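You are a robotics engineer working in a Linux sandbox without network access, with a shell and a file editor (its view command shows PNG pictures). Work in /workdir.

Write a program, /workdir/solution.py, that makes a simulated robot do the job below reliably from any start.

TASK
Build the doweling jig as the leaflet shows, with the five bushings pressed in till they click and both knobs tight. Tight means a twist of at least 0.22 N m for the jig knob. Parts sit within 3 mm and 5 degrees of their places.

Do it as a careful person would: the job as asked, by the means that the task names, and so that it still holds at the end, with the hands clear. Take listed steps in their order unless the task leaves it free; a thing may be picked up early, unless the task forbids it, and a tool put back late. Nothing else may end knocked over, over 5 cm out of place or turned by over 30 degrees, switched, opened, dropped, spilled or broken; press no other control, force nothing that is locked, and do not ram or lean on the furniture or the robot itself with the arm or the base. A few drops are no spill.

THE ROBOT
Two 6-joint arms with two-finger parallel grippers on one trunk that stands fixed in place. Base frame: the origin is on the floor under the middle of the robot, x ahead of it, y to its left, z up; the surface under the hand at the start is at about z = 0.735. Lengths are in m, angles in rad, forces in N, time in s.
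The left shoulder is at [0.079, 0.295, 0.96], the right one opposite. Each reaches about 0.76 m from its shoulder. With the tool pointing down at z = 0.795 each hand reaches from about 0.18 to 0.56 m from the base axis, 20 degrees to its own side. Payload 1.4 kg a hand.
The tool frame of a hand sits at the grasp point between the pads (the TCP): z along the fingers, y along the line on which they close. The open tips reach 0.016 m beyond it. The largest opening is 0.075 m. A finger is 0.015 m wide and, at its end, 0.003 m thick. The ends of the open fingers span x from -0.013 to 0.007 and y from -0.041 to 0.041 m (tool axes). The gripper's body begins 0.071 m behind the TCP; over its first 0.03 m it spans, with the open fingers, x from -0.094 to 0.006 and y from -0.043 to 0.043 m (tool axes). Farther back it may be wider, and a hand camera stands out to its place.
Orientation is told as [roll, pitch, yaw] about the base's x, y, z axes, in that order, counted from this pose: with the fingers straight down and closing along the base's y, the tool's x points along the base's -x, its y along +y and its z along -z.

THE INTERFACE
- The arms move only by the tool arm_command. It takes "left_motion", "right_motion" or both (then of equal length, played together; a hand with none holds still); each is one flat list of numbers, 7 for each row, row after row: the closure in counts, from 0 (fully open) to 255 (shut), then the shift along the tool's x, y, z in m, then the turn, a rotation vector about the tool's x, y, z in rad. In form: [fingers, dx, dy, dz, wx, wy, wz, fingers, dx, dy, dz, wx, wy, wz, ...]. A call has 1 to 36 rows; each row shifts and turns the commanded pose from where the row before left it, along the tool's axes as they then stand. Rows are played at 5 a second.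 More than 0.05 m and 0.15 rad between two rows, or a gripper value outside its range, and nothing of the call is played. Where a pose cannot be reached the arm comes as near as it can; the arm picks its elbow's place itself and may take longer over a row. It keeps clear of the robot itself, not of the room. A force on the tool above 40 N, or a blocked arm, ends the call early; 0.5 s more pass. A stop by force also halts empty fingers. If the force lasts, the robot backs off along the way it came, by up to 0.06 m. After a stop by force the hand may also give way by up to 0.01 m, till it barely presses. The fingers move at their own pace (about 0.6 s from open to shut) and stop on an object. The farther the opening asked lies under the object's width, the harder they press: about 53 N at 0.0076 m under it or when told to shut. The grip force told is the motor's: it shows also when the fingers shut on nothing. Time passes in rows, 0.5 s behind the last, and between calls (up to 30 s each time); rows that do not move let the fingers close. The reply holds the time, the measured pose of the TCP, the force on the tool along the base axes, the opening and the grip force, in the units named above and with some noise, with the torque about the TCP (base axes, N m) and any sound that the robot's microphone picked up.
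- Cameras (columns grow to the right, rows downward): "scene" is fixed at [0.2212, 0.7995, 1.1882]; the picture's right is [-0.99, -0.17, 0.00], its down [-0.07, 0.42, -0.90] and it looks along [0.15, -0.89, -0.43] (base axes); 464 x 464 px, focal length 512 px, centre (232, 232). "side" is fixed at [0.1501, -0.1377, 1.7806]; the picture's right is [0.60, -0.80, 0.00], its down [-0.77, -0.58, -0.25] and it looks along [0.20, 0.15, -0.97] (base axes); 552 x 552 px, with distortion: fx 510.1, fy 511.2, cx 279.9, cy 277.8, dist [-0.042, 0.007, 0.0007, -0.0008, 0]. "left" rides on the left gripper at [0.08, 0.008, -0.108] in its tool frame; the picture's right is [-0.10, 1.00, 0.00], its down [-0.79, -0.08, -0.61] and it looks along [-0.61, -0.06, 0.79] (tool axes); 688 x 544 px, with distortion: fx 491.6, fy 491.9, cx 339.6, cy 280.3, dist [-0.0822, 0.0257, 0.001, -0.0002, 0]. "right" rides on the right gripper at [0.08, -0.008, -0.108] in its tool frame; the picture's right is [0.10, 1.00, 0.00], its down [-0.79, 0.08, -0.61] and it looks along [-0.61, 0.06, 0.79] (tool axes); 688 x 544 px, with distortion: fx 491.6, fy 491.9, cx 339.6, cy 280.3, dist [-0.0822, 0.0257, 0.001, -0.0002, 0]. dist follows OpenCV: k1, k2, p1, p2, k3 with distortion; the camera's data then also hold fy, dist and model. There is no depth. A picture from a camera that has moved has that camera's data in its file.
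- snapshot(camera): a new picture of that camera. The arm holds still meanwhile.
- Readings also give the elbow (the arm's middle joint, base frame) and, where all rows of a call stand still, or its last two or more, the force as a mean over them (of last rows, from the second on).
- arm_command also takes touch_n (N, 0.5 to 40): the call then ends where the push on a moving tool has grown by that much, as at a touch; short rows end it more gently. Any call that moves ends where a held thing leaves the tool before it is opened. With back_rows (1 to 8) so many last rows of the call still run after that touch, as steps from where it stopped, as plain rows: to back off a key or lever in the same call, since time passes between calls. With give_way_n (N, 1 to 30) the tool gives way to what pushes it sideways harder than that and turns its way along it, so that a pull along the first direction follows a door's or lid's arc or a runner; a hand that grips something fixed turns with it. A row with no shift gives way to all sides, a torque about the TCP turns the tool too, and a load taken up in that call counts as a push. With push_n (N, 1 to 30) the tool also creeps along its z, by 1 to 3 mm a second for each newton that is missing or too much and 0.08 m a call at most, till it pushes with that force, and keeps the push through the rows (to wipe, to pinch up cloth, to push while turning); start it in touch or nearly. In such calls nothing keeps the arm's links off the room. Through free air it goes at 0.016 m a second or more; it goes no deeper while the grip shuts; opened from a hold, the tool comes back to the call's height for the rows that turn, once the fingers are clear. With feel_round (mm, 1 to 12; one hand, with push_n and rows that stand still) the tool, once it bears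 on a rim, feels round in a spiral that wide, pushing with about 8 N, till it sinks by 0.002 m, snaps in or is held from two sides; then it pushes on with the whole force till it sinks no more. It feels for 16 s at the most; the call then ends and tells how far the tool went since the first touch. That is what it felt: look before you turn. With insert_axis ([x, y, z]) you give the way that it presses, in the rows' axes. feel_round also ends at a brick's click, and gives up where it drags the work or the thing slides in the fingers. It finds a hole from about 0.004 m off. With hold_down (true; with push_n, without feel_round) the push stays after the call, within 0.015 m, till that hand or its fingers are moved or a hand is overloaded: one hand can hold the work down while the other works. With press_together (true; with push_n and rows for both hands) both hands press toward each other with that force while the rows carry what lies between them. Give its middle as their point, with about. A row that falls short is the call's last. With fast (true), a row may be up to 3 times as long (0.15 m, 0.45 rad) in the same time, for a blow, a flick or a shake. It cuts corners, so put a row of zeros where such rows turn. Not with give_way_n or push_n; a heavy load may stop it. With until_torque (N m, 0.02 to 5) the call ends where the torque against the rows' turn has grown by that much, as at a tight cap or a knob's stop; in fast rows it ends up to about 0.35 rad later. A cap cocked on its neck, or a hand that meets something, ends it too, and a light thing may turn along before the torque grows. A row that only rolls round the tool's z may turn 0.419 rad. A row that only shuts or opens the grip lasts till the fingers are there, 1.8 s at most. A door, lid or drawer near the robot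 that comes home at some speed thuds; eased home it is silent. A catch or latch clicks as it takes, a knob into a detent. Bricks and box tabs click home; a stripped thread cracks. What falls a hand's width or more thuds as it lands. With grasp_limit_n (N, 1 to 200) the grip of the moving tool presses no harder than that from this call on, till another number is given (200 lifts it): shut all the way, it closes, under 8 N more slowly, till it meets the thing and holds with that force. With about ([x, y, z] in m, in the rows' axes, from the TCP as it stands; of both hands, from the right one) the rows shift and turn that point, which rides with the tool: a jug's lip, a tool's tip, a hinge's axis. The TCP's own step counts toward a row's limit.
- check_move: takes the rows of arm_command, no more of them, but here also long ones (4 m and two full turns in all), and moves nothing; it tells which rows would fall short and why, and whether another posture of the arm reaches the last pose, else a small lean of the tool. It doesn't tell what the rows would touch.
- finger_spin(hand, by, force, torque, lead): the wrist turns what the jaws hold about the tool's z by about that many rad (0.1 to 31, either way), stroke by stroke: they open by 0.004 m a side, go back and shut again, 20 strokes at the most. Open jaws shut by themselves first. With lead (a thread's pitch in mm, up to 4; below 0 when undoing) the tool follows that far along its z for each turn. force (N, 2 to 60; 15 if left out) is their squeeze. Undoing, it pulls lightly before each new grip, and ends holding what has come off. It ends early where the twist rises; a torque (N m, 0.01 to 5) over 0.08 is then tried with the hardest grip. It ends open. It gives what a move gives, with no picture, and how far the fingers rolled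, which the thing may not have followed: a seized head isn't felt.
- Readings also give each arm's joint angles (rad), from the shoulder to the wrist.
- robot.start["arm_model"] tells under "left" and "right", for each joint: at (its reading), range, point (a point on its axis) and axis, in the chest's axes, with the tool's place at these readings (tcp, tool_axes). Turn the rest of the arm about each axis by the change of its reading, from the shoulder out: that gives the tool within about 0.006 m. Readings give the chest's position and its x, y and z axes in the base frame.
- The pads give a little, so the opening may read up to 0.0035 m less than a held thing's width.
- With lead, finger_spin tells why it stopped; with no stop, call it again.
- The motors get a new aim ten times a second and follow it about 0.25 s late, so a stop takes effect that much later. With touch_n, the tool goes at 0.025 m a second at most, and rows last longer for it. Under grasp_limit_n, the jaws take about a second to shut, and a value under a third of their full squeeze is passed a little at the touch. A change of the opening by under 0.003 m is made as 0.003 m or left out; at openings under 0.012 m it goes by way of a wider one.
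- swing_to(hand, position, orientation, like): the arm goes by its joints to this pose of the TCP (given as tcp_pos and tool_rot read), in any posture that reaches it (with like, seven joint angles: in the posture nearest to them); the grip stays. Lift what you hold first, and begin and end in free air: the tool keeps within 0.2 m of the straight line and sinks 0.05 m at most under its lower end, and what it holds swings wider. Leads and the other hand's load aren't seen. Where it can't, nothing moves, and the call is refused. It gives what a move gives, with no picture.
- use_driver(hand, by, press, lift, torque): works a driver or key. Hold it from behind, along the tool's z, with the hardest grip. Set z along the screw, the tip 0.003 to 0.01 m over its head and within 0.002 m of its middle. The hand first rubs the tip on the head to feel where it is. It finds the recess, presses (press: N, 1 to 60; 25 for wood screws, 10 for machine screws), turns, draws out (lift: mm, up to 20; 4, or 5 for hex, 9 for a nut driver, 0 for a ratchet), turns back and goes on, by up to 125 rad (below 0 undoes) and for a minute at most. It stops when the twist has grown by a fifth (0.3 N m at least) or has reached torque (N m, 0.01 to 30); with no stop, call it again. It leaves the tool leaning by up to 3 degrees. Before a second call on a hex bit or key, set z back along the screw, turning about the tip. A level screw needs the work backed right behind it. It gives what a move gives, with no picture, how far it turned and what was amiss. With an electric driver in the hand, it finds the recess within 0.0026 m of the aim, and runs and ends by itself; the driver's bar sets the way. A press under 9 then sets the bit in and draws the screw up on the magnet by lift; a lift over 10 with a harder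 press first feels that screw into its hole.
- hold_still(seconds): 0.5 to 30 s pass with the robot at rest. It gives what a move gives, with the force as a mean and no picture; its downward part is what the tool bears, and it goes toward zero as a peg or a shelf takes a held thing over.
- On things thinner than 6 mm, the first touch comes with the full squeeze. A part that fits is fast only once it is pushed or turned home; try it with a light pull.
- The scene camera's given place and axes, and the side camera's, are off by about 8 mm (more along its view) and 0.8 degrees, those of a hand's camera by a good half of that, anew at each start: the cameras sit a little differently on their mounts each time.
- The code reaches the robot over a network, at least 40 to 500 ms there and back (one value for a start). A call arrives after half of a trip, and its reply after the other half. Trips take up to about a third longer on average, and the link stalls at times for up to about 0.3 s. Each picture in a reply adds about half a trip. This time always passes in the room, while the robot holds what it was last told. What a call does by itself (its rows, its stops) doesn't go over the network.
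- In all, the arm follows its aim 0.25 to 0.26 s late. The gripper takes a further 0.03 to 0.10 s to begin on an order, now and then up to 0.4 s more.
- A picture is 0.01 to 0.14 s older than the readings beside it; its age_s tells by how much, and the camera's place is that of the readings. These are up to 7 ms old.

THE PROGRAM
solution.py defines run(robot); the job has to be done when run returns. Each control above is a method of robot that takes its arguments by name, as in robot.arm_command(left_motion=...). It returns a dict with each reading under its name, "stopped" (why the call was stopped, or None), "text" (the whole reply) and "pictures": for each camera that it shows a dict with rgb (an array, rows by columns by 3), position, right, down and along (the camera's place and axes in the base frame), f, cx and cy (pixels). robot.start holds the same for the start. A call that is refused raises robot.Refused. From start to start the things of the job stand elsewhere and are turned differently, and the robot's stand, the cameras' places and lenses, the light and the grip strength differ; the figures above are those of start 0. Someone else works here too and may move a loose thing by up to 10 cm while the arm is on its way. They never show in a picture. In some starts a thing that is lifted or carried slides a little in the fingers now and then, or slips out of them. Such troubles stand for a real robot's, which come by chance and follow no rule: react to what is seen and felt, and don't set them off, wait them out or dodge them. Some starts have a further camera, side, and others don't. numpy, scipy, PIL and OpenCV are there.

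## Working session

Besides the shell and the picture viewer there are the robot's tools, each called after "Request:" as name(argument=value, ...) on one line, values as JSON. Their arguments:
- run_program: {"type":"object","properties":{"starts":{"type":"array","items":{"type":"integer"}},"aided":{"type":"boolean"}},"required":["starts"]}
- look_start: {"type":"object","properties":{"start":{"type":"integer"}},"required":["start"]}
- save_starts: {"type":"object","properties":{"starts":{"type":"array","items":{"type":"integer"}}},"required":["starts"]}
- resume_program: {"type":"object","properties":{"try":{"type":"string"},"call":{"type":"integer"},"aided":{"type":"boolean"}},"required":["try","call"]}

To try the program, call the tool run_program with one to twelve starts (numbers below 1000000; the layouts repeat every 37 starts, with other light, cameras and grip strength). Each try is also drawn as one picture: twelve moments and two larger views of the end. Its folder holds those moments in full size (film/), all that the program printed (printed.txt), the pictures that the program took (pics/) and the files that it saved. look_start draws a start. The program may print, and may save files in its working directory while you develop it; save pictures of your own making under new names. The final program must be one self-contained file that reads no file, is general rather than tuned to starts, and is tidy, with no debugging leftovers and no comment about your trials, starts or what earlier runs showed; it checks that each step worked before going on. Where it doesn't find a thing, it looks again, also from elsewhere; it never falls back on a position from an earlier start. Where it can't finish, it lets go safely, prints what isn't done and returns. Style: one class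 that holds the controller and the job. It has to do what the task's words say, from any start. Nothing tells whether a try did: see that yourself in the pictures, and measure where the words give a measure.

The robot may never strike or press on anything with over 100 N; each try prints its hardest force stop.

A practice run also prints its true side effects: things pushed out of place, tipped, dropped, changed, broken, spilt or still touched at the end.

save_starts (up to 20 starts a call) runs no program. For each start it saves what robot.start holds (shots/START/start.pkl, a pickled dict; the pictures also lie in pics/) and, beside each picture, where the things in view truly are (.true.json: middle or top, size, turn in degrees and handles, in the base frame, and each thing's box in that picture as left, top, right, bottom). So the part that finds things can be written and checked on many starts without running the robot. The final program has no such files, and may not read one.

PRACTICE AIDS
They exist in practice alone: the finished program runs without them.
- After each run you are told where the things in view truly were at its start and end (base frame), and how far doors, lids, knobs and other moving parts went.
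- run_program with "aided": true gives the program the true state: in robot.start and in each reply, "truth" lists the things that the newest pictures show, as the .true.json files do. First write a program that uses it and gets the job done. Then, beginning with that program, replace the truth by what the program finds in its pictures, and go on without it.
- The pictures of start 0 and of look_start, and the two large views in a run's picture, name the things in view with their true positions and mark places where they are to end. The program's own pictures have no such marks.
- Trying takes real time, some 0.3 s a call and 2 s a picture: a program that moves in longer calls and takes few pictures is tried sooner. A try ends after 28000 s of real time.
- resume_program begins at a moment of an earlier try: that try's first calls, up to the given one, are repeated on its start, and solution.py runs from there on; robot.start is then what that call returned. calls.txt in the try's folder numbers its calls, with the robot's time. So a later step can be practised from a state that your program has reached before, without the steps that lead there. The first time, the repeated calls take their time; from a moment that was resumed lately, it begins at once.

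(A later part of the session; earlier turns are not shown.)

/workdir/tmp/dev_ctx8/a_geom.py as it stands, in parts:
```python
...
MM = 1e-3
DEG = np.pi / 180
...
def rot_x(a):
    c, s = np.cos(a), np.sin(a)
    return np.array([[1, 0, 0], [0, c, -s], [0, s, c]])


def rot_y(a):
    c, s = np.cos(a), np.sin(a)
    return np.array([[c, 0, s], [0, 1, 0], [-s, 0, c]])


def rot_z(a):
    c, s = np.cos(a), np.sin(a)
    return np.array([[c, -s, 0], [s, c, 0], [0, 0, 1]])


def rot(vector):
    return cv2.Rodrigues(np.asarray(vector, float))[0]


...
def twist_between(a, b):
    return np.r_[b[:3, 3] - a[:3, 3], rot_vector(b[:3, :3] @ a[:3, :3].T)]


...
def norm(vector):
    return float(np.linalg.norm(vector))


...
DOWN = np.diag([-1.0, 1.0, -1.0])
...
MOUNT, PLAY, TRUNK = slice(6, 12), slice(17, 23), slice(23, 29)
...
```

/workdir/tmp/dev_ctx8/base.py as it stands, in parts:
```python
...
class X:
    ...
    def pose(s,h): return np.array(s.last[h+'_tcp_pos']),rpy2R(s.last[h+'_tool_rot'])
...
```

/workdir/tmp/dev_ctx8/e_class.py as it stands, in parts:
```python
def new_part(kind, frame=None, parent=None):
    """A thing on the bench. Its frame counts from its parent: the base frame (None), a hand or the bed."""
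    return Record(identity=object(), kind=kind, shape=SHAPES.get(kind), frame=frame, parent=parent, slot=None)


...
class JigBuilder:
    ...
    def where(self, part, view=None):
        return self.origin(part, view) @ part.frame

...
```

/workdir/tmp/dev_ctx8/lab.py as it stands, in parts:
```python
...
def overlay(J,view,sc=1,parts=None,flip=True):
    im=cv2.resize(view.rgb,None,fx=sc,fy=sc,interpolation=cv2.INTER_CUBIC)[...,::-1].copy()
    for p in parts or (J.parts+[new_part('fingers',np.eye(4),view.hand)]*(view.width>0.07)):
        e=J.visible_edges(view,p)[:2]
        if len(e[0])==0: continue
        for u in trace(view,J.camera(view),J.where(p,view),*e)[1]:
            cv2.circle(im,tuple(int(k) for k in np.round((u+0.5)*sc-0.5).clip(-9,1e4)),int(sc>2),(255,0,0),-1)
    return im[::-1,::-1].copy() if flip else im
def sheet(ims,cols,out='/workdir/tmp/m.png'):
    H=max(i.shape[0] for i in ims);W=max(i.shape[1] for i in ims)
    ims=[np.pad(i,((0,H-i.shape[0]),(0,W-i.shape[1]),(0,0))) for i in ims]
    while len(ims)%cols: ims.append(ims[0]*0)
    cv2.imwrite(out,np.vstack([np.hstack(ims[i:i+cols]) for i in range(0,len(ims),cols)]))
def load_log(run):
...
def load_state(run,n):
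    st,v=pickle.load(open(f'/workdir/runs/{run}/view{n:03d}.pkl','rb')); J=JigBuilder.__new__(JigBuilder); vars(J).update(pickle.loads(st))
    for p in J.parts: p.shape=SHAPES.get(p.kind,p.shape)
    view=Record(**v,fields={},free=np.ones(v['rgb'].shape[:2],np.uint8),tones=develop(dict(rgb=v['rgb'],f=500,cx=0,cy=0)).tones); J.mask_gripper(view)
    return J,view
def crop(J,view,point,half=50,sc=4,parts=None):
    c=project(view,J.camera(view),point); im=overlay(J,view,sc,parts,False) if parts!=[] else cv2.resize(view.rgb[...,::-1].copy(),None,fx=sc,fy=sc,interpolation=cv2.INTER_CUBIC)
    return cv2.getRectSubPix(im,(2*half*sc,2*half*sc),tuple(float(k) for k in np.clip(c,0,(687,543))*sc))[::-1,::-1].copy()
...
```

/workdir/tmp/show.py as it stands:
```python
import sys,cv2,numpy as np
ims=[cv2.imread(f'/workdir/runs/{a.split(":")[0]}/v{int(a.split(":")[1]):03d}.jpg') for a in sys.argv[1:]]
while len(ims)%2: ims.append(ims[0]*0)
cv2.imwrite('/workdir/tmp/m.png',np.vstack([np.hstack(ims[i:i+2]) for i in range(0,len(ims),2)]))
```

```bash
cd /workdir; grep -v "found \|sightings" runs/019_start4/printed.txt | sed -E 's/ +/ /g' | cut -c1-170 | awk '/checkpoint bar/{p=1} p' | head -64
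```

```text
[171 280s] == checkpoint bar
[171 280s] plan bar right cost 0.0 stage False lean 0>0 roll 0 aslant 0 0s
[174 289s] sight bar 0.97 in tool [ 0.18 0.01 -0.47] [ 0.02 0.05 -0.17]
[174 289s] refind bar 1.11 TRUE [0.332, -0.188, 0.745] y-109.0 t0
[181 298s] picked bar width 37.5/38 56.8
[184 306s] sight bar 0.90 in tool [0.2 0.01 1.86] [ 0.06 -0.56 0.06]
[186 309s] sight bar 0.92 in tool [ 0.26 -0.01 1.77] [ 0.07 -0.55 0.02]
[186 309s] sight bed 0.89 in tool [1.71 0.01 0.6 ] [0.14 0.12 0.09]
[186 309s] sight spacer 0.90 in tool [ 0.15 -0.75 0.11] [0.02 0.03 0.01]
[186 309s] sight spacer 0.00 in tool [0. 0. 0.] [0. 0. 0.]
[189 312s] sight bar 0.90 in tool [0.26 0.01 1.77] [ 0.06 -0.56 0.04]
[189 312s] sight bed 0.96 in tool [-0.13 0.4 -0.49] [-0.08 -0.01 0.11]
[189 312s] sight spacer 0.00 in tool [0. 0. 0.] [0. 0. 0.]
[189 312s] sight spacer 0.00 in tool [0. 0. 0.] [0. 0. 0.]
[208 341s] feed 17 calls from [-0.23 -0.12 39.09] [ 0.08 -0.01 0.17] to [-0.01 -0.66 1.33] [-2.6, 0.5, 3.0] TRUE [0.474, -0.24, 0.819] y83.0 t1
[211 344s] sight bar 0.92 in tool [-0.34 0.19 -0.08] [-0.02 0.05 -0.13]
[212 346s] == checkpoint small bushing
[212 346s] plan small bushing left cost 3.6 stage False lean 30>50 roll 0 aslant 0 0s
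[216 354s] sight small bushing 0.78 in tool [ 0.28 -0.09 -0.87] [-0.22 -0.14 -0.4 ]
[216 354s] refind small bushing 1.05 TRUE [0.594, 0.09, 0.743] y-64.0 t79
[224 365s] picked small bushing width 17.3/20 56.7
[230 375s] sight small bushing 0.81 in tool [-0.95 0.2 -0.92] [ 0.19 -0.04 0.21]
[230 375s] sight bed 0.90 in tool [-1.36 3.05 -2.45] [-0.45 -0.08 -0.16]
[230 375s] sight spacer 0.00 in tool [0. 0. 0.] [0. 0. 0.]
[230 375s] sight spacer 0.00 in tool [0. 0. 0.] [0. 0. 0.]
[230 375s] sight bar 0.91 in tool [0.19 0.46 0.19] [-0. -0.02 -0.01]
[233 379s] sight small bushing 0.85 in tool [-0.98 0.17 -0.75] [0.11 0.27 0.2 ]
[233 379s] sight bed 0.91 in tool [ 0.5 1.76 -0.44] [-0.29 -0. 0.04]
[233 379s] sight spacer 0.68 in tool [ 0.06 -0.13 0.28] [-0. 0.01 0.01]
[233 379s] sight spacer 0.00 in tool [0. 0. 0.] [0. 0. 0.]
[233 379s] sight bar 0.80 in tool [ 0.25 -0.2 0.58] [ 0.24 0.03 -0.18]
[251 413s] feed 16 calls from [ 0.14 -0.12 20.07] [-0.32 -0.08 -0.08] to [0.43 3.57 8.58] [-5.9, 4.0, 4.4] TRUE [0.48, -0.177, 0.834] y-177.0 t14
[256 418s] sight small bushing 0.83 in tool [ 0.34 -1.31 -0.9 ] [-0.26 0.58 -0.14]
[256 418s] sight bed 0.64 in tool [0. 0. 0.] [0. 0. 0.]
[256 418s] sight bed 0.83 in tool [ 0.38 1.26 -1.08] [-0.29 -0.01 0.1 ]
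[256 418s] sight spacer 0.00 in tool [0. 0. 0.] [0. 0. 0.]
[256 418s] sight spacer 0.00 in tool [0. 0. 0.] [0. 0. 0.]
[256 418s] sight bar 0.16 in tool [0. 0. 0.] [0. 0. 0.]
[259 421s] sight small bushing 0.81 in tool [ 0.11 -1.26 -0.69] [-0.28 0.44 -0.2 ]
[259 421s] sight bed 0.84 in tool [ 0.9 1.82 -0.55] [-0.3 -0. -0.01]
[259 421s] sight spacer 0.00 in tool [0. 0. 0.] [0. 0. 0.]
[259 421s] sight spacer 0.00 in tool [0. 0. 0.] [0. 0. 0.]
[259 421s] sight bar 0.18 in tool [0. 0. 0.] [0. 0. 0.]
[281 460s] feed 19 calls from [ 1.76 1.88 19.64] [0.2 0.2 0.19] to [ 19.5 -18.16 8.45] [-1.4, 0.5, 3.2] TRUE [0.503, -0.198, 0.835] y-178.0 t23
[285 465s] sight small bushing 0.83 in tool [ 0.34 -1.22 -0.95] [-0.23 0.56 -0.11]
[285 465s] sight bed 0.57 in tool [0. 0. 0.] [0. 0. 0.]
[285 465s] sight bed 0.87 in tool [ 4.06 23. 12.68] [-2.84 -0.91 2.52]
[285 465s] sight spacer 0.65 in tool [ 0.01 -0.03 0.46] [-0.05 -0. 0.01]
[285 465s] sight spacer 0.00 in tool [0. 0. 0.] [0. 0. 0.]
[285 465s] sight bar 0.73 in tool [-0.82 -0.51 0.14] [-0.24 0.06 0.12]
[289 470s] sight small bushing 0.79 in tool [ 0.34 -1.13 -0.84] [-0.29 0.76 -0.13]
[289 470s] sight bed 0.84 in tool [ 1.92 -1.12 1.66] [ 0.2 0.02 -0.19]
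[289 470s] sight spacer 0.00 in tool [0. 0. 0.] [0. 0. 0.]
[289 470s] sight spacer 0.00 in tool [0. 0. 0.] [0. 0. 0.]
[289 470s] sight bar 0.78 in tool [ 0.07 -0.21 -0.3 ] [-0.02 0.15 -0.07]
[309 507s] feed 15 calls from [-0.11 0.17 21.09] [0.17 0.17 0.05] to [0.4 2.91 9.42] [-3.4, 0.7, 6.2] TRUE [0.502, -0.199, 0.834] y177.0 t13
[314 512s] sight small bushing 0.81 in tool [ 0.31 -1.14 -0.9 ] [-0.23 0.55 -0.11]
[314 512s] sight bed 0.85 in tool [ 0.42 2.45 -1.09] [ 0.02 0.14 -0.27]
[314 512s] sight spacer 0.00 in tool [0. 0. 0.] [0. 0. 0.]
[314 512s] sight spacer 0.00 in tool [0. 0. 0.] [0. 0. 0.]
[314 512s] sight bar 0.17 in tool [0. 0. 0.] [0. 0. 0.]
Trying again: the small bushing would not go to its place.
[314 512s] MISHAP the small bushing would not go to its place
[318 521s] sight small bushing 0.73 in tool [-0.09 -0.89 -0.69] [-0.13 0.23 -0.09]
```

```bash
cd /workdir; cat > tmp/tr.py <<'E'
# tr.py run hand n0 n1 name... : lead, force and truth per call
exec(open('/workdir/dev/lab.py').read())
run,hand,a,b=sys.argv[1],sys.argv[2],int(sys.argv[3]),int(sys.argv[4]); L=load_log(run)
def rt(o): r,p,y=o[hand+'_tool_rot']; return pose(o[hand+'_tcp_pos'],rot_z(y)@rot_y(p)@rot_x(r)@DOWN)
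C=rt(L[0][3]); np.set_printoptions(precision=1)
for n,call,kw,o in L[1:]:
    if call!='arm_command': continue
    rows=np.reshape(kw.get(hand+'_motion',[]),(-1,7))
    for r in rows: C=C@pose(r[1:4],rot(r[4:]))
    t=twist_between(rt(o),C)
    if a<=n<=b and len(rows):
        s=''
        for k in sys.argv[5:]:
            T=[x for x in o.get('truth') or [] if k in x['name']]
            if T: x=min(T,key=lambda x:norm(x['centre']-rt(o)[:3,3])); s+=f" {k} {(np.array(x['centre'])*1000).astype(int)} t{x['tilt']}"
        print(n,len(rows),rt(o)[:3,3]/MM,'lead',t[:3]/MM,'F',o[hand+'_force'],'w',round(o[hand+'_gripper_width']/MM,1),s)
    if len(rows) and (o['stopped'] or 'out of reach' in o['text']): C=rt(o)
E
python3 tmp/tr.py 019_start4 left 232 256 small bar; python3 tmp/tr.py 019_start22 right 382 398 small
```

```text
232 2 [ 465.9 -180.1  867.1] lead [-1.1 -1.7  3.9] F [-0.8, 2.5, -0.1] w 16.9  small [ 480 -177  841] t2 bar [ 474 -239  817] t0
234 2 [ 466.4 -181.9  869.5] lead [-0.5 -0.5  0.6] F [-2.0, 3.7, -0.2] w 16.9  small [ 481 -180  843] t2 bar [ 474 -239  817] t0
235 2 [ 467.1 -180.7  867.3] lead [-0.7 -0.5 -0.4] F [0.0, -1.1, 0.1] w 16.9  small [ 481 -180  841] t1 bar [ 474 -239  817] t0
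236 2 [ 466.6 -181.   867. ] lead [-0.4 -0.2 -3.1] F [-0.8, 1.7, 1.0] w 16.9  small [ 481 -180  841] t1 bar [ 474 -239  817] t0
237 2 [ 467.1 -180.9  866.8] lead [-0.5  0.  -5.9] F [-0.9, 2.4, 0.4] w 16.9  small [ 481 -180  841] t1 bar [ 474 -239  817] t0
238 2 [ 467.1 -181.7  866.4] lead [-0.7  1.  -8.5] F [-1.0, 3.5, 0.6] w 16.9  small [ 481 -180  841] t1 bar [ 474 -239  817] t0
239 2 [ 468.4 -180.1  863.2] lead [-2.2  0.4 -8.4] F [1.8, -3.2, -0.6] w 15.4  small [ 482 -180  841] t14 bar [ 474 -239  817] t0
240 2 [ 467.4 -180.8  862.9] lead [ -2.7   0.5 -11. ] F [0.2, -1.4, 1.5] w 15.4  small [ 482 -180  840] t15 bar [ 474 -239  817] t0
241 2 [ 466.9 -181.5  862.7] lead [ -2.6   1.2 -12.2] F [-0.6, 1.7, 1.1] w 15.4  small [ 482 -180  840] t14 bar [ 474 -239  817] t0
242 2 [ 467.5 -181.   862.8] lead [ -3.2   1.5 -12.5] F [0.1, -0.5, 2.1] w 15.4  small [ 482 -180  840] t14 bar [ 474 -239  817] t0
243 33 [ 467.4 -177.8  862. ] lead [ 0.4 -4.3 -8.6] F [-0.5, 0.3, 2.7] w 15.4  small [ 481 -178  840] t14 bar [ 474 -240  817] t0
244 2 [ 467.3 -178.1  861.5] lead [ -0.  -7. -11.] F [-2.1, 3.6, 3.0] w 15.4  small [ 481 -178  840] t14 bar [ 474 -240  817] t0
245 2 [ 467.1 -178.1  861.2] lead [ -0.2  -7.5 -12.1] F [-0.9, 0.0, 2.3] w 15.4  small [ 481 -177  840] t15 bar [ 474 -240  817] t0
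246 2 [ 467.1 -178.1  861.2] lead [ -0.4  -7.5 -12.4] F [-1.3, -0.9, 2.3] w 15.4  small [ 481 -177  840] t15 bar [ 474 -240  817] t0
247 33 [ 466.  -177.4  856.7] lead [ 1.9 -2.1 -4.9] F [-1.3, 0.5, 2.9] w 15.4  small [ 480 -177  835] t14 bar [ 474 -240  817] t0
248 2 [ 466.5 -177.5  856.5] lead [  2.2  -5.5 -12.2] F [-2.0, -1.5, 2.5] w 15.4  small [ 480 -177  834] t14 bar [ 474 -240  817] t0
249 2 [ 466.5 -177.8  856. ] lead [  2.5  -7.2 -17.9] F [-3.3, -2.6, 4.3] w 15.4  small [ 480 -177  834] t14 bar [ 474 -240  817] t0
250 2 [ 466.6 -177.8  856.6] lead [  2.8  -7.5 -13. ] F [-3.4, -3.1, 2.7] w 15.4  small [ 480 -177  834] t14 bar [ 474 -240  817] t0
251 2 [ 466.6 -177.7  855.7] lead [  3.   -7.6 -17.5] F [-5.9, 4.0, 4.4] w 15.4  small [ 480 -177  834] t14 bar [ 474 -240  817] t0
252 2 [ 465.7 -176.7  857.1] lead [ 0.9 -1.  -1.4] F [0.5, -0.2, -0.7] w 15.4  small [ 480 -176  834] t14 bar [ 474 -240  817] t0
253 4 [ 467.2 -177.   858.1] lead [ 0.7 -4.6 14.7] F [-1.2, 3.7, -0.7] w 15.4  small [ 480 -177  835] t13 bar [ 473 -240  817] t0
254 3 [ 465.5 -178.4  869. ] lead [ 2.2 -6.7 20. ] F [-0.8, -0.1, -2.0] w 15.4  small [ 480 -177  845] t13 bar [ 474 -240  827] t1
255 2 [ 465.4 -178.5  871.2] lead [ 3.8 -8.8 23. ] F [0.3, -1.5, -1.9] w 15.4  small [ 480 -177  847] t14 bar [ 474 -240  828] t1
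382 2 [ 431.3 -134.7  850.9] lead [ 2.   0.4 -0.8] F [-1.1, 0.9, 0.1] w 15.6  small [ 432 -128  842] t1
383 2 [ 431.3 -135.6  848.7] lead [1.5 0.5 0.4] F [-0.7, -0.5, 0.5] w 15.6  small [ 432 -129  840] t1
384 2 [ 431.3 -135.1  848.3] lead [ 1.   0.2 -2.3] F [-1.4, -0.4, 1.1] w 15.6  small [ 432 -129  839] t1
385 2 [ 431.1 -135.1  848. ] lead [ 0.7 -0.2 -4.9] F [-1.4, 0.3, 2.2] w 15.6  small [ 432 -129  839] t1
386 2 [ 431.5 -135.3  847.6] lead [-0.1 -0.4 -7.4] F [-0.7, 0.7, 2.8] w 15.6  small [ 432 -129  839] t2
387 2 [ 431.4 -135.3  847.3] lead [-0.7 -0.5 -9.9] F [-0.3, 0.0, 3.0] w 15.6  small [ 432 -129  839] t2
388 33 [ 430.9 -135.3  840.1] lead [ 3.  -0.1 -1.4] F [-1.8, 0.9, 1.1] w 15.6  small [ 431 -128  832] t2
389 2 [ 431.  -135.2  839.9] lead [ 2.6 -0.4 -8.5] F [-3.0, -0.3, 3.8] w 15.6  small [ 432 -128  832] t2
390 2 [ 431.  -135.4  839.7] lead [  2.3  -0.5 -15.4] F [-4.4, 0.8, 7.0] w 15.6  small [ 432 -128  832] t2
391 2 [ 430.8 -135.2  839.6] lead [  2.1  -0.7 -17.5] F [-6.1, 0.2, 6.8] w 15.6  small [ 431 -128  832] t3
392 33 [ 430.3 -134.3  841. ] lead [  3.5  -1.3 -10. ] F [-3.6, -0.7, 3.4] w 15.6  small [ 431 -128  833] t5
393 2 [ 430.3 -134.3  840.5] lead [  3.8  -2.5 -16.7] F [-5.9, -0.6, 7.7] w 15.6  small [ 431 -128  834] t5
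394 2 [ 430.3 -134.5  840.4] lead [  4.2  -3.5 -17.5] F [-8.4, 1.8, 7.3] w 15.6  small [ 431 -128  834] t6
395 2 [ 430.7 -134.5  840.4] lead [  4.1  -4.4 -17.6] F [-8.6, 1.9, 6.7] w 15.6  small [ 431 -128  834] t7
396 2 [ 430.4 -134.2  841.5] lead [ 0.3 -0.3 -1.1] F [-0.3, -0.5, 0.7] w 15.6  small [ 431 -128  834] t7
397 4 [ 429.3 -137.2  853.1] lead [1.9 1.5 3.6] F [-0.3, 1.0, -0.2] w 15.6  small [ 429 -130  844] t2
398 2 [ 430.7 -135.2  857.1] lead [2.1 1.2 4.3] F [0.0, -1.3, -0.6] w 15.6  small [ 431 -128  848] t2
```

```bash
cd /workdir; grep -v "found \|sightings\|sight spacer" runs/019_start16/printed.txt | sed -E 's/ +/ /g' | cut -c1-150 | awk '/^\[5[0-9][0-9] /{p=1} p' | head -50; grep -n "heard" runs/019_start16/printed.txt | cut -c1-200
```

```text
[503 916s] sight medium bushing 0.80 in tool [-0.69 -0.11 0.6 ] [-0.01 -0.59 0.01]
[509 925s] feed 5 calls from [-1.25 -0.65 7.84] [-0.08 0.05 -0.01] to [-0.08 -0.25 0.96] [-1.1, 1.0, 2.9] TRUE [0.248, -0.174, 0.744] y-12.0 t79
[512 930s] plan medium bushing right cost 2.0 stage False lean 39>40 roll 0 aslant 0 1s
[516 942s] sight medium bushing 0.61 in tool [ 0.07 -0.41 0.2 ] [ 2.26 -0.1 -2.74]
[516 942s] refind medium bushing 0.65 TRUE [0.247, -0.175, 0.744] y-14.0 t79
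[525 955s] picked medium bushing width 18.6/20 58.7
[528 963s] sight medium bushing 0.82 in tool [-0.78 -0.02 -0.2 ] [ 0.19 -0.78 -0.16]
[528 963s] sight bed 0.77 in tool [-4.13 -6. 3.29] [ 0.96 -0.25 0.37]
[528 963s] sight bar 0.70 in tool [-0.35 0.09 0.33] [0.13 0.04 0.02]
[531 966s] sight medium bushing 0.84 in tool [-0.77 -0.05 -0.21] [ 0.19 -0.75 -0.16]
[531 966s] sight bed 0.78 in tool [-0.51 -0.36 0.78] [ 0.03 -0.04 -0. ]
[531 966s] sight bar 0.72 in tool [-0.25 0.11 0.38] [0.1 0.01 0.05]
[534 971s] ! arm_command None ['heard: snap']
[539 984s] feed 6 calls from [ 2.64 1.52 27.93] [ 0.53 -0.82 -0.05] to [ 19.05 -37.35 3.9 ] [1.6, 2.3, 11.7] TRUE [0.393, -0.183, 0.837] y-170.0 t71
[542 987s] sight medium bushing 0.62 in tool [ 1.19 -1.63 -0.65] [ 0.1 0.11 -0.34]
[545 992s] sight bed 0.95 in tool [-1.41 -1.24 -0.02] [ 0.14 -0.08 0.08]
[545 992s] sight bar 0.82 in tool [-0.12 -1.13 0.1 ] [-0.77 -0.24 0.01]
[551 1002s] press 8 [-1.9, 0.4, 6.5] [-1.58 -2.87 -2.85] lean 1
[552 1004s] press 16 [-1.1, -0.9, 14.7] [-2.09 -2.55 -3.51] lean 1
[553 1005s] press 22 [-0.3, 0.0, 21.4] [-2.23 -3.47 -3.8 ] lean 1
[554 1006s] press 27 [-2.2, 0.3, 24.3] [-4.94 -4.16 -7.02] lean 1
[555 1008s] press 31 [0.4, 0.1, 28.9] [-5.58 -4.7 -8.3 ] lean 1
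[556 1009s] press 35 [-1.2, 0.1, 33.0] [-5.87 -4.9 -8.44] lean 1
[557 1011s] press 38 [1.4, 0.2, 36.8] [-5.98 -4.79 -8.84] lean 1
[561 1016s] look_at [ 0.38 -0.14 0.84] 0.08 ['right']
[561 1016s] sight bed 0.96 in tool [-1.46 2.84 -0.31] [-0.28 -0.2 -0.09]
[561 1016s] sight bar 0.88 in tool [ 0.34 -0.35 -0.03] [-0.31 -0.12 -0.05]
[561 1016s] sight medium bushing 0.91 in tool [-1. 0.23 2.24] [ 0. -0.03 0. ]
Trying again: the medium bushing did not click.
[561 1016s] MISHAP the medium bushing did not click
[563 1019s] sight bed 0.86 in tool [-2.93 2.34 -0.18] [-0.07 -0.16 -0.59]
[563 1019s] sight bar 0.83 in tool [ 0.21 -0.17 0.55] [-0.12 -0.19 0.03]
[568 1027s] press 8 [0.2, -0.3, 9.1] [ 0.22 -0.49 -0.37] lean 0
[569 1028s] press 16 [0.7, 0.0, 17.0] [-0.3 -0.27 -1.04] lean 0
[570 1030s] press 22 [-0.3, 0.7, 21.7] [ 0.07 -1.28 -1.08] lean 0
[571 1031s] press 27 [-1.3, 0.6, 27.5] [-2.49 -2.92 -4.7 ] lean 0
[572 1033s] press 31 [0.2, 0.2, 30.0] [-3.1 -2.61 -5.77] lean 0
[573 1034s] press 35 [0.7, 0.7, 34.4] [-3.41 -2.63 -5.88] lean 0
[574 1036s] press 38 [-1.2, 0.9, 35.8] [-3.29 -2.92 -6.01] lean 0
[578 1040s] look_at [ 0.38 -0.14 0.84] 0.08 ['right']
[578 1040s] sight bed 0.63 in tool [0. 0. 0.] [0. 0. 0.]
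[578 1040s] sight bed 0.66 in tool [-2.26 0.9 0.45] [0.13 0.05 0.32]
[578 1040s] sight bar 0.87 in tool [ 0.25 -0.36 0.14] [-0.34 -0.2 -0.13]
[578 1040s] sight medium bushing 0.74 in tool [0.24 0.21 0.76] [0. 0. 0.]
Trying again: the medium bushing did not click.
[578 1040s] MISHAP the medium bushing did not click
[580 1044s] sight bed 0.89 in tool [-2.06 2.87 0.06] [-0.16 -0.09 -0.5 ]
[580 1044s] sight bar 0.87 in tool [0.26 0.25 0.44] [ 0. -0.23 0.04]
[585 1052s] press 8 [2.4, 1.1, 9.0] [ 0.28 -1.3 -0.28] lean 0
[586 1054s] press 16 [-0.6, 0.1, 16.1] [ 0.19 -1.51 -0.68] lean 0
120:[290 509s]   ! arm_command None ['heard: snap']
254:[534 971s]   ! arm_command None ['heard: snap']
```

```bash
cd /workdir; grep -v "sight spacer" runs/019_start18/printed.txt | sed -E 's/ +/ /g' | cut -c1-150 | awk '/^\[59[0-9] /{p=1} p' | head -36
```

```text
[594 1118s] feed 12 calls from [-0.15 0.51 18.95] [ 0.21 -0.18 -0.21] to [23.2 0.34 4.23] [1.0, 0.9, 0.0] TRUE [0.54, -0.254, 0.828] y-125.0 t5
[597 1121s] sight small bushing 0.44 in tool [0.09 0.1 1.12] [-0. -0.1 -0.1]
[601 1129s] look_at [ 0.53 -0.24 0.84] 0.08 ['right']
[601 1129s] sight bed 0.91 in tool [-2.24 -0.34 -0.51] [-0.11 0.07 -0.27]
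[601 1129s] sight bar 0.74 in tool [-0.19 0.52 -1.65] [0.39 0.37 0.09]
[601 1129s] sight small bushing 0.25 in tool [0. 0. 0.] [0. 0. 0.]
[604 1133s] look_at [ 0.52 -0.24 0.84] 0.08 ['right']
[604 1133s] sight bed 0.94 in tool [ 0.17 -1.39 0.5 ] [ 0.06 -0.04 -0.01]
[604 1133s] sight bar 0.92 in tool [-0.36 0.16 -0.49] [0.25 0.23 0.11]
[604 1133s] sight small bushing 0.22 in tool [0. 0. 0.] [0. 0. 0.]
Trying again: the small bushing did not stay at its place.
[604 1133s] MISHAP the small bushing did not stay at its place
[607 1137s] look_at [ 0.52 -0.24 0.73] 0.2 ['right']
[610 1144s] look_at [ 0.62 -0.14 0.73] 0.2 ['right']
[613 1150s] look_at [ 0.62 -0.34 0.73] 0.2 ['right']
[613 1150s] sightings [ 0.6 -0.26] [('small ', 0.76), ('small ', 0.36), ('small ', 0.29)]
[613 1150s] sight small bushing 0.81 in tool [-0.35 -0.18 0.69] [-1. -0.1 1.46]
[613 1150s] found small bushing 0.76 [ 610.64 -263.3 743.29]
[613 1150s] plan small bushing right cost 4.4 stage [ 0.37 -0.32] lean 19>60 roll 0 aslant 0 5s
[616 1162s] refind small bushing -1.0 TRUE [0.604, -0.275, 0.743] y89.0 t79
[616 1162s] picked small bushing width 39.1/17 0.0
Trying again: the small bushing is not where it was.
[616 1162s] MISHAP the small bushing is not where it was
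[621 1173s] look_at [ 0.61 -0.26 0.73] 0.2 ['right']
[621 1173s] sightings [ 0.6 -0.27] [('small ', 0.81), ('small ', 0.34), ('small ', 0.3)]
[621 1173s] sight small bushing 0.86 in tool [-0.11 -0.05 0.57] [ 0.79 -0.05 -1.12]
[621 1173s] found small bushing 0.81 [ 611.31 -267.21 743.31]
[621 1173s] plan small bushing right cost 5.9 stage [ 0.37 -0.32] lean 21>60 roll 0 aslant 0 6s
[624 1187s] refind small bushing -1.0 TRUE [0.604, -0.275, 0.743] y89.0 t79
[624 1187s] picked small bushing width 39.1/17 0.0
Trying again: the small bushing is not where it was.
[624 1187s] MISHAP the small bushing is not where it was
[629 1197s] look_at [ 0.61 -0.27 0.73] 0.2 ['right']
[629 1197s] sightings [ 0.61 -0.27] [('small ', 0.83), ('small ', 0.34), ('small ', 0.3)]
[629 1197s] sight small bushing 0.86 in tool [-0.06 -0.12 0.57] [ 0.61 -0.05 -0.82]
[629 1197s] found small bushing 0.83 [ 611.35 -266.8 743.31]
```

```bash
cd /workdir; python3 tmp/tr.py 019_start16 right 526 543 medium bed | cut -c1-190; grep -v "found \|sightings\|sight spacer" runs/019_start16/printed.txt | sed -E 's/ +/ /g' | cut -c1-150 | awk '/^\[2[6-9][0-9] /{p=1} /^\[50[0-9] /{p=0} p' | grep -v "sight bed\|sight bar" | head -60; python3 tmp/show.py 019_start18:616 019_start16:531
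```

```text
526 27 [ 378.5 -149.3  881.1] lead [ 0.8 -2.3 -0.8] F [0.7, 0.2, 1.3] w 18.6  medium [ 379 -146  864] t0 bed [ 382 -190  790] t0
527 2 [ 378.1 -152.4  869.1] lead [ 1.8 -1.5 -1.5] F [0.3, 1.3, 3.2] w 18.6  medium [ 379 -149  852] t1 bed [ 382 -190  790] t0
529 2 [ 378.9 -152.7  868.7] lead [ 0.1 -6.4 -9.6] F [0.8, 3.1, 6.3] w 18.6  medium [ 379 -150  852] t1 bed [ 382 -190  790] t0
530 2 [ 378.7 -153.8  868.2] lead [ -1.5 -10.2 -17.3] F [-1.8, 4.0, 10.6] w 18.6  medium [ 379 -151  852] t1 bed [ 382 -190  790] t0
532 2 [ 379.5 -154.9  868.2] lead [ -3.2 -12.8 -26.3] F [-3.6, 3.2, 12.6] w 18.6  medium [ 380 -152  851] t1 bed [ 382 -190  790] t0
533 2 [ 380.3 -156.3  867.7] lead [ -5.7 -13.9 -34.9] F [-2.6, 3.7, 16.7] w 18.6  medium [ 380 -153  851] t2 bed [ 382 -190  790] t0
534 2 [ 382.1 -158.7  866.6] lead [-10.  -12.7 -41.5] F [-4.3, 5.0, 19.4] w 18.6  medium [ 382 -155  850] t3 bed [ 382 -190  790] t0
535 2 [ 382.1 -159.1  866.2] lead [-12.7 -11.  -46.5] F [-3.7, 4.6, 21.3] w 18.6  medium [ 383 -156  850] t3 bed [ 382 -190  790] t0
536 2 [ 382.7 -159.4  866.1] lead [-13.3  -9.1 -46.8] F [-5.2, 4.2, 22.2] w 18.6  medium [ 383 -157  850] t3 bed [ 382 -190  790] t0
537 2 [ 383.2 -159.8  866.3] lead [-13.2  -6.8 -47.1] F [-4.0, 4.4, 21.4] w 18.6  medium [ 384 -157  850] t2 bed [ 382 -190  790] t0
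538 33 [ 392.1 -186.4  847.7] lead [-13.6  12.1 -25.3] F [0.1, -1.6, 9.0] w 18.5  medium [ 391 -180  839] t56 bed [ 382 -190  790] t0
539 3 [ 394.9 -192.4  843.5] lead [-15.5  -0.9 -26.6] F [1.6, 2.3, 11.7] w 18.6  medium [ 393 -183  837] t71 bed [ 382 -190  790] t0
540 3 [ 395.7 -193.   844.4] lead [-0.8  0.6 -0.9] F [0.3, 2.0, 0.1] w 18.6  medium [ 393 -183  837] t71 bed [ 382 -190  790] t0
541 2 [ 396.5 -192.9  844.2] lead [-1.6  0.5 -0.7] F [2.0, 3.6, 0.6] w 25.6  medium [ 398 -185  834] t90 bed [ 382 -190  790] t0
543 3 [ 394.7 -194.5  874.5] lead [0.6 2.  3.9] F [-0.3, -1.3, -0.7] w 25.6  medium [ 377 -156  824] t0 bed [ 382 -190  790] t0
[264 469s] picked small bushing width 15.4/17 58.7
[267 475s] sight small bushing 0.92 in tool [ 0.27 -0.08 -1.18] [ 0.04 -0.45 0.04]
[270 479s] sight small bushing 0.91 in tool [ 0.28 -0.07 -1.17] [ 0.03 -0.42 0.04]
[278 490s] feed 8 calls from [ 0.4 -0.11 19.48] [-0.09 -0.12 -0.08] to [ 0.34 -0.11 6.22] [-0.8, -0.1, 4.3] TRUE [0.381, -0.128, 0.829] y147.0 t1
[281 493s] sight small bushing 0.88 in tool [ 0.93 -0.22 -0.66] [ 0.01 0.01 -0.03]
[288 506s] press 8 [0.9, 0.8, 9.5] [-0.54 0.59 -0.61] lean 0
[289 508s] press 16 [-0.9, -1.0, 16.0] [-0.93 0.66 -1.03] lean 0
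[290 509s] ! arm_command None ['heard: snap']
[290 509s] press 22 [-0.5, -0.4, 21.6] [-1.35 0.94 -2.33] lean 0
[291 511s] == checkpoint medium bushing
[291 511s] plan medium bushing left cost 1.2 stage False lean 29>50 roll 0 aslant 0 1s
[295 520s] sight medium bushing 0.82 in tool [ 0.64 0.65 -2.1 ] [-1.67 -0.16 -2.85]
[295 520s] refind medium bushing 0.74 TRUE [0.289, 0.003, 0.744] y-79.0 t79
[305 535s] picked medium bushing width 18.3/20 59.4
[308 542s] sight medium bushing 0.65 in tool [-0.1 -1.9 -1.94] [-0.2 0.01 -0.24]
[308 542s] sight medium bushing 0.91 in tool [ 0.28 -2.7 1.11] [-0.66 12.6 -0.51]
[308 542s] SLID [ 0.28 -2.7 1.11] [-0.66 12.6 -0.51] TRUE [0.38, -0.156, 0.851] y-163.0 t7
[311 546s] sight medium bushing 0.90 in tool [-0.11 -0.08 0.21] [0.07 0.03 0.05]
[330 583s] feed 14 calls from [-0.13 0.8 17.52] [ 0.32 -0.08 -0.05] to [1.18 0.37 8.26] [-0.6, 1.3, 0.6] TRUE [0.379, -0.156, 0.834] y-163.0 t11
[333 586s] sight medium bushing 0.92 in tool [ 4.33 -1.68 -3.38] [ 0.22 0.13 -0.06]
[338 601s] look_at [ 0.39 -0.14 0.84] 0.08 ['right']
[338 601s] sight medium bushing 0.31 in tool [0. 0. 0.] [0. 0. 0.]
[341 605s] look_at [ 0.38 -0.14 0.84] 0.08 ['right']
[341 605s] sight medium bushing 0.35 in tool [0. 0. 0.] [0. 0. 0.]
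Trying again: the medium bushing did not stay at its place.
[341 605s] MISHAP the medium bushing did not stay at its place
[344 608s] look_at [ 0.38 -0.14 0.73] 0.2 ['right']
[347 612s] look_at [ 0.48 -0.04 0.73] 0.2 ['right']
[351 625s] look_at [0.51 0.16 0.74] 0.1 ['left']
[355 635s] look_at [ 0.48 -0.24 0.73] 0.2 ['right']
[358 639s] look_at [ 0.28 -0.24 0.73] 0.2 ['right']
[361 644s] look_at [ 0.28 -0.04 0.73] 0.2 ['right']
[361 644s] plan medium bushing right cost 3.3 stage [0.29 0.01] lean 12>85 roll 0 aslant 0 6s
[364 656s] sight medium bushing 0.76 in tool [-0.2 -0.15 0.47] [ 0.15 -0.23 1.25]
[364 656s] refind medium bushing 0.92 TRUE [0.486, -0.107, 0.744] y-180.0 t79
[375 671s] picked medium bushing width 18.4/20 58.5
[377 675s] sight medium bushing 0.73 in tool [-0.26 0.18 0.68] [-0.01 -0.03 0.08]
[377 675s] sight medium bushing 0.74 in tool [-1.07 0.23 1.84] [-0.04 -0.75 0.34]
[380 680s] feed 2 calls from [-1.16 -1.29 6.75] [-0.11 0.08 -0.14] to [0.48 0.81 0.52] [0.7, 1.9, 0.5] TRUE [0.289, -0.004, 0.744] y-138.0 t79
[383 684s] plan medium bushing left cost 1.2 stage False lean 29>50 roll 0 aslant 0 1s
[387 696s] sight medium bushing 0.76 in tool [-0.17 0.06 0.41] [-0.24 0.02 -0.44]
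[387 696s] refind medium bushing 0.95 TRUE [0.29, -0.005, 0.744] y-94.0 t79
[392 704s] picked medium bushing width 28.0/20 0.1
Trying again: the fingers did not get the medium bushing squarely.
[392 704s] MISHAP the fingers did not get the medium bushing squarely
[394 707s] plan medium bushing left cost 3.1 stage False lean 29>50 roll 0 aslant 0 1s
[397 710s] sight medium bushing 0.87 in tool [-0.35 0.1 0.72] [ 0.5 -0.01 0.91]
[397 710s] refind medium bushing 1.1 TRUE [0.284, -0.008, 0.744] y-107.0 t79
[397 710s] picked medium bushing width 42.0/20 0.1
Trying again: the medium bushing has turned.
[397 710s] MISHAP the medium bushing has turned
[399 714s] plan medium bushing right cost 3.3 stage [ 0.26 -0.17] lean 10>80 roll 0 aslant 0 9s
[403 733s] sight medium bushing 0.71 in tool [-0.23 -0.2 0.62] [ 0.04 -0.04 -0.13]
[403 733s] refind medium bushing 0.82 TRUE [0.284, -0.008, 0.744] y-107.0 t79
[409 743s] picked medium bushing width 18.3/20 59.1
[411 747s] sight medium bushing 0.76 in tool [0.66 0.31 0.58] [ 0.02 0.27 -0.1 ]
[413 751s] feed 1 calls from [0.56 0.53 8.46] [ 0.16 -0.08 -0.06] to [-0.32 -0.81 0.19] [0.3, 0.0, 1.0] TRUE [0.25, -0.185, 0.747] y-10.0 t79
[416 755s] plan medium bushing left cost 1.2 stage False lean 29>50 roll 0 aslant 0 1s
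[420 767s] sight medium bushing 0.81 in tool [-0.82 -0.16 1.86] [-0.03 0.12 -0.08]
[420 767s] refind medium bushing 0.8 TRUE [0.251, -0.184, 0.744] y-10.0 t79[ WARN:0@0.017] global loadsave.cpp:275 findDecoder imread_('/workdir/runs/019_start18/v616.jpg'): can't open/read file: check file path/integrity
Traceback (most recent call last):
  File "/workdir/tmp/show.py", line 4, in <module>
    cv2.imwrite('/workdir/tmp/m.png',np.vstack([np.hstack(ims[i:i+2]) for i in range(0,len(ims),2)]))
                                                ~~~~~~~~~^^^^^^^^^^^^
ValueError: all the input arrays must have same number of dimensions, but the array at index 0 has 1 dimension(s) and the array at index 1 has 3 dimension(s)
```

View /workdir/tmp/m.png

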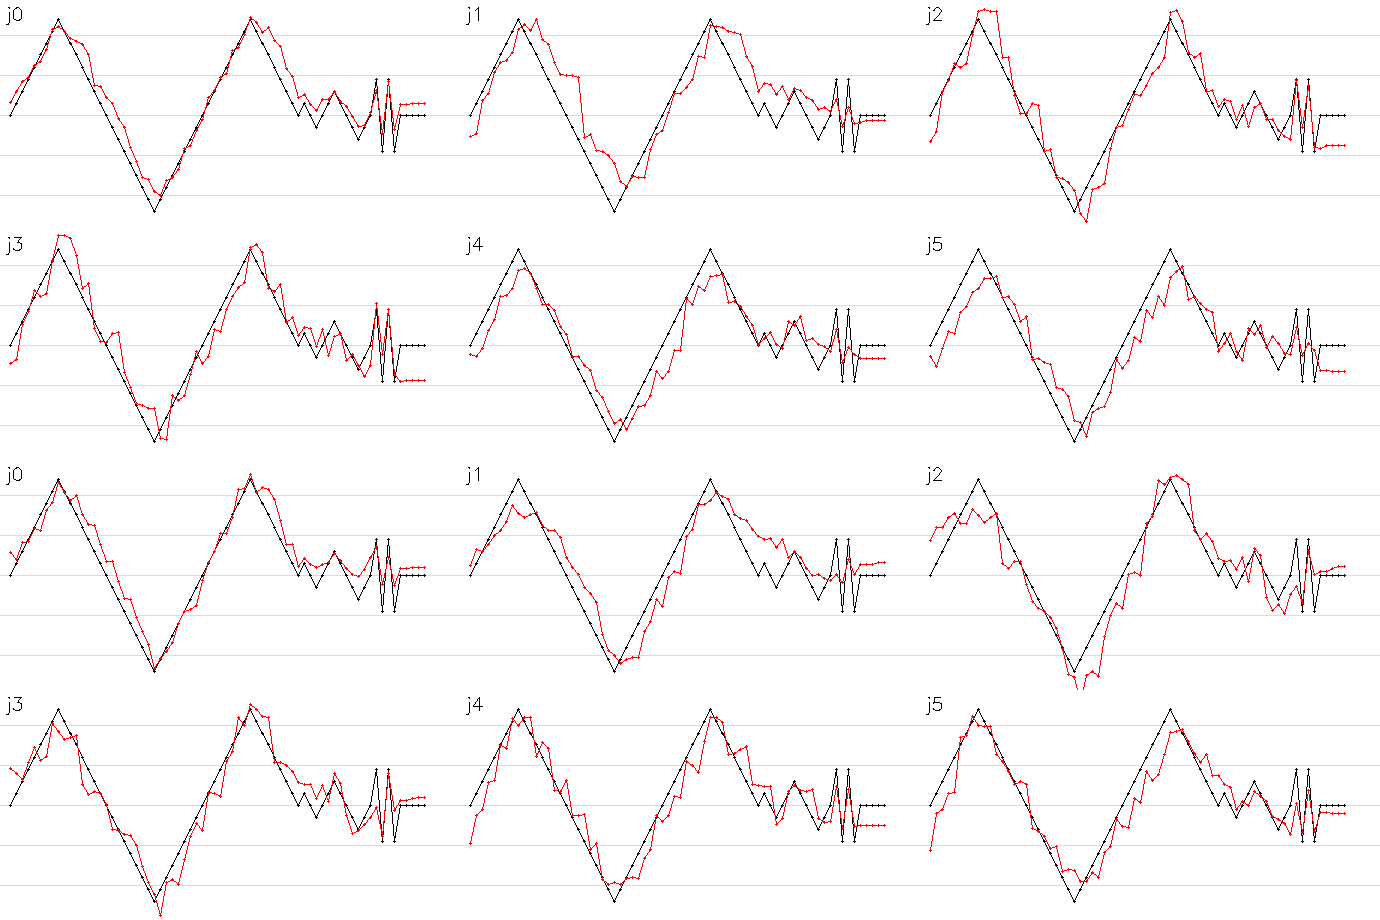

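```bash
cd /workdir; cat > tmp/ov.py <<'E'
exec(open('/workdir/dev/lab.py').read())
ims=[]
for a in sys.argv[1:]:
    run,n=a.split(':'); J,v=load_state(run,int(n)); ims.append(overlay(J,v))
sheet(ims,min(2,len(ims)))
E
python3 tmp/ov.py 019_start18:616 019_start16:333 019_start16:338 019_start16:341
```

```text
(no output)
```

View /workdir/tmp/m.png

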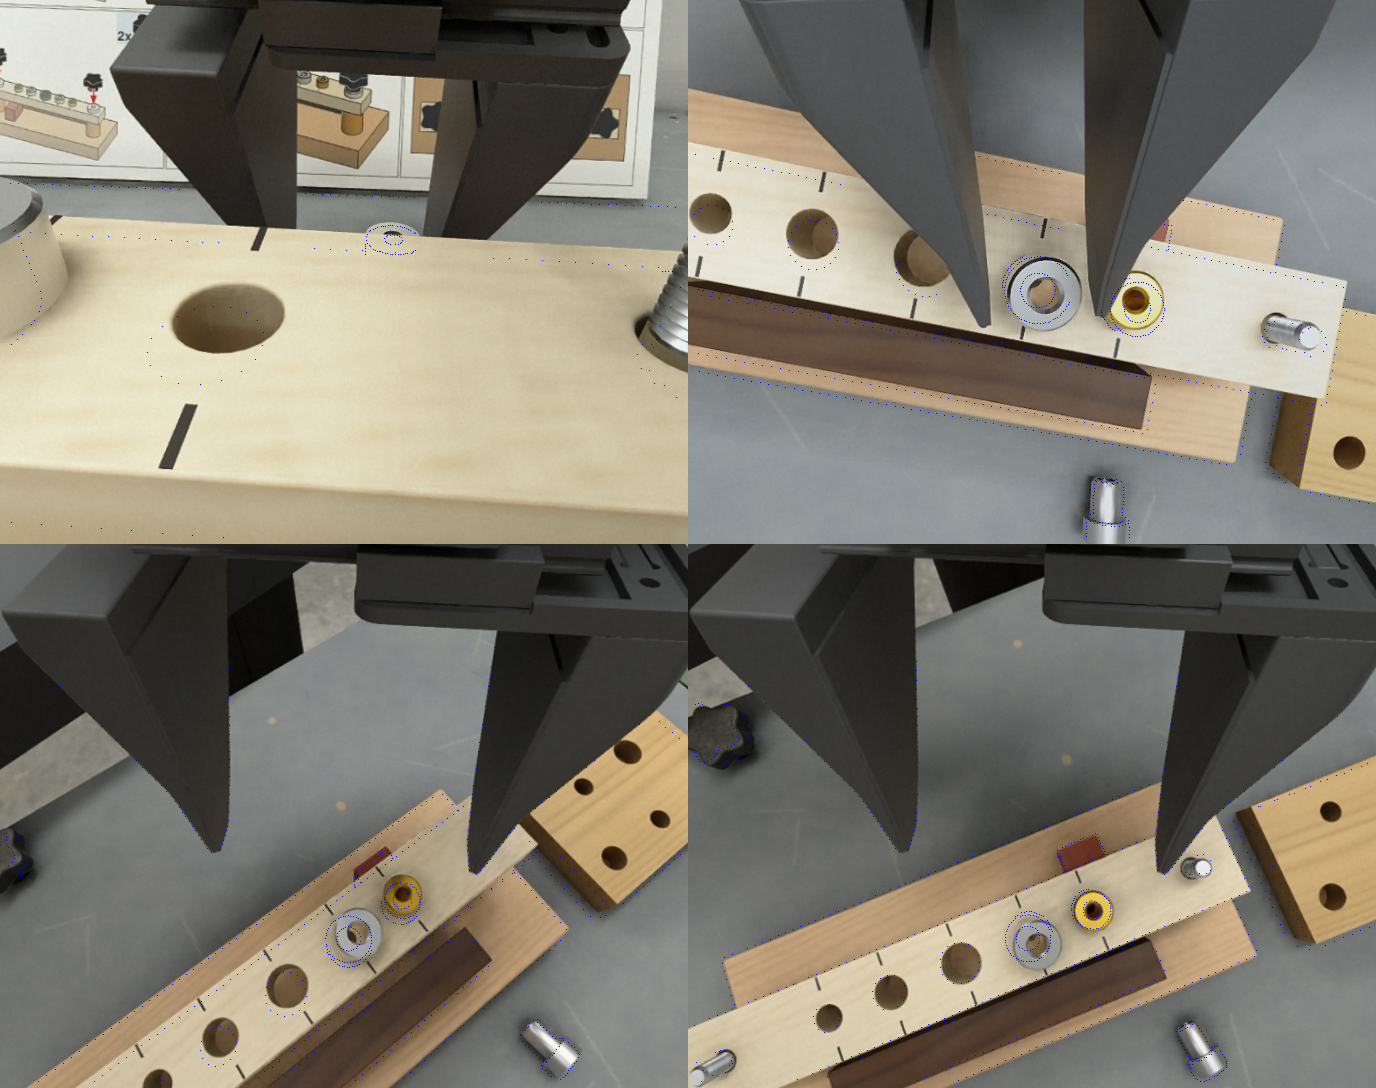

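```bash
cd /workdir; cat > tmp/q2.py <<'E'
exec(open('/workdir/dev/lab.py').read())
ims=[]
for a in sys.argv[1:]:
    run,n=a.split(':'); J,v=load_state(run,int(n)); p=[p for p in J.parts if p.parent==v.hand][0]
    print(J.calibration[v.hand][MOUNT]/np.repeat([MM,DEG],3), np.sqrt(np.diag(J.doubt)[J.slots[v.hand][MOUNT]])/np.repeat([MM,DEG],3),v.width)
    c=J.where(p,v)[:3,3]; ims.append(crop(J,v,c,80,3,[p,new_part('fingers',np.eye(4),v.hand)]))
sheet(ims,len(ims))
E
python3 tmp/q2.py 019_start16:308 019_start16:311 019_start4:230; python3 tmp/tr.py 019_start16 left 298 316 medium | cut -c1-150;  grep -h "slipped\|SLID" runs/01[789]*/printed.txt | grep -v Trying | cut -c1-150
```

```text
[-5.96 -3.69  9.83 -0.03 -0.74 -0.5 ] [0.2  0.41 0.25 0.1  0.1  0.15] 0.0183
[-6.05 -3.57  9.87 -0.02 -0.71 -0.45] [0.19 0.39 0.25 0.09 0.1  0.14] 0.0183
[-3.74 -0.12  2.94  0.15 -0.21  0.32] [0.22 0.42 0.3  0.09 0.09 0.15] 0.0171
298 3 [284.8   8.3 777.9] lead [-0.   0.3 -2.6] F [0.3, 0.1, 0.1] w 28.0  medium [289   3 744] t79
299 2 [282.5  11.6 770.9] lead [ 0.3 -0.7 -0.9] F [-0.9, 0.8, 1.3] w 28.0  medium [289   3 744] t79
300 2 [282.6  11.7 771.2] lead [ 0.4 -1.8  0.5] F [-1.4, 1.8, 0.2] w 28.0  medium [289   3 744] t79
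301 2 [282.5   9.9 772.6] lead [ 0.7 -1.   0.6] F [0.0, 0.5, -0.6] w 28.0  medium [289   3 744] t79
302 4 [284.2   9.1 768. ] lead [-0.6  0.3 -3.2] F [0.0, -1.6, 0.4] w 28.0  medium [289   3 744] t79
303 3 [282.4  10.1 763.6] lead [-0.2  0.6 -2.5] F [0.1, -0.7, 0.8] w 28.0  medium [289   3 744] t79
304 2 [282.5  10.4 763.6] lead [-0.3  0.3 -2.5] F [-0.6, 0.4, -0.1] w 18.3  medium [287   1 744] t79
305 3 [279.7  15.7 812.5] lead [ 1.8 -3.1  3.6] F [-0.8, 0.2, -2.1] w 18.3  medium [282   6 792] t78
306 22 [ 360.5 -165.4  897.3] lead [ 0.9 -0.7  0.6] F [0.2, 0.5, 0.2] w 18.3  medium [ 378 -154  861] t6
307 2 [ 361.5 -166.8  886.9] lead [ 0.7 -0.6 -0.5] F [0.3, 0.0, 1.0] w 18.3  medium [ 380 -156  851] t7
309 3 [ 360.1 -169.1  881. ] lead [ 2.6 -0.7  0.7] F [-0.8, 1.5, 0.2] w 18.3  medium [ 370 -158  844] t12
310 2 [ 362.5 -169.9  883.5] lead [ 2.2  0.  -0.6] F [-1.2, 3.6, -0.5] w 18.3  medium [ 371 -159  847] t13
312 2 [ 365.6 -169.   878.9] lead [ 3.2 -0.   2.1] F [0.9, -2.0, 0.3] w 18.3  medium [ 375 -158  842] t13
313 2 [ 366.6 -168.1  880.4] lead [ 3.2 -1.   3.3] F [0.5, 0.6, -1.4] w 18.3  medium [ 375 -157  843] t13
314 2 [ 367.3 -170.6  885.2] lead [ 2.5  0.6 -0.3] F [-1.0, 2.1, -0.7] w 18.3  medium [ 376 -160  848] t13
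315 2 [ 367.1 -168.1  877.8] lead [ 2.  -0.4  3.5] F [1.5, -2.4, 0.6] w 18.3  medium [ 376 -157  840] t12
316 2 [ 366.5 -168.5  880.1] lead [ 2.1 -0.9  4.9] F [-0.5, 2.0, -0.6] w 18.3  medium [ 376 -157  843] t12
[296 495s] MISHAP the bar slipped out
[87 147s] MISHAP the spacer slipped out
[754 1205s]   SLID [ 6.79 -0.32 -5.76] [-0.07  7.89 -0.05] TRUE [0.356, 0.02, 0.772] y-71.0 t69
[662 974s]   SLID [ 1.05 -0.22 -1.55] [-0.84  2.71 -0.67] TRUE [0.418, -0.102, 0.849] y-156.0 t7
[753 1121s]   SLID [ 4.55 -0.5  -4.66] [-7.55  8.1  -3.64] TRUE [0.331, 0.329, 0.775] y6.0 t81
[881 1589s]   SLID [ 6.85 -0.39 -0.71] [ 0.58  1.72 -0.02] TRUE [0.405, -0.289, 0.861] y-37.0 t0
[308 542s]   SLID [ 0.28 -2.7   1.11] [-0.66 12.6  -0.51] TRUE [0.38, -0.156, 0.851] y-163.0 t7
[455 828s]   SLID [-3.36 -2.08 -2.51] [ -0.58 -27.22  -2.52] TRUE [0.365, -0.159, 0.845] y-113.0 t28
[499 908s]   SLID [-0.77 -1.86 -2.71] [-0.85 -9.05 -1.42] TRUE [0.368, -0.166, 0.845] y-120.0 t10
[757 1229s]   SLID [0.15 0.08 0.53] [  0.21 -15.34   0.12] TRUE [0.487, -0.027, 0.86] y-149.0 t18
[629 958s]   SLID [ 1.89  0.08 -0.33] [-0.52  6.84 -0.42] TRUE [0.368, 0.088, 0.779] y19.0 t79
[1353 2173s]   SLID [-0.1   0.17  0.8 ] [-0.88 -0.41  4.08] TRUE [0.412, -0.296, 0.865] y162.0 t0
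[318 521s]   SLID [ 1.59 -1.04  0.57] [-0.83 13.56 -0.52] TRUE [0.593, 0.096, 0.774] y-81.0 t74
[646 1049s]   SLID [ 4.85 -0.56 -7.14] [-0.21  3.85 -0.17] TRUE [0.349, 0.042, 0.775] y17.0 t80
```

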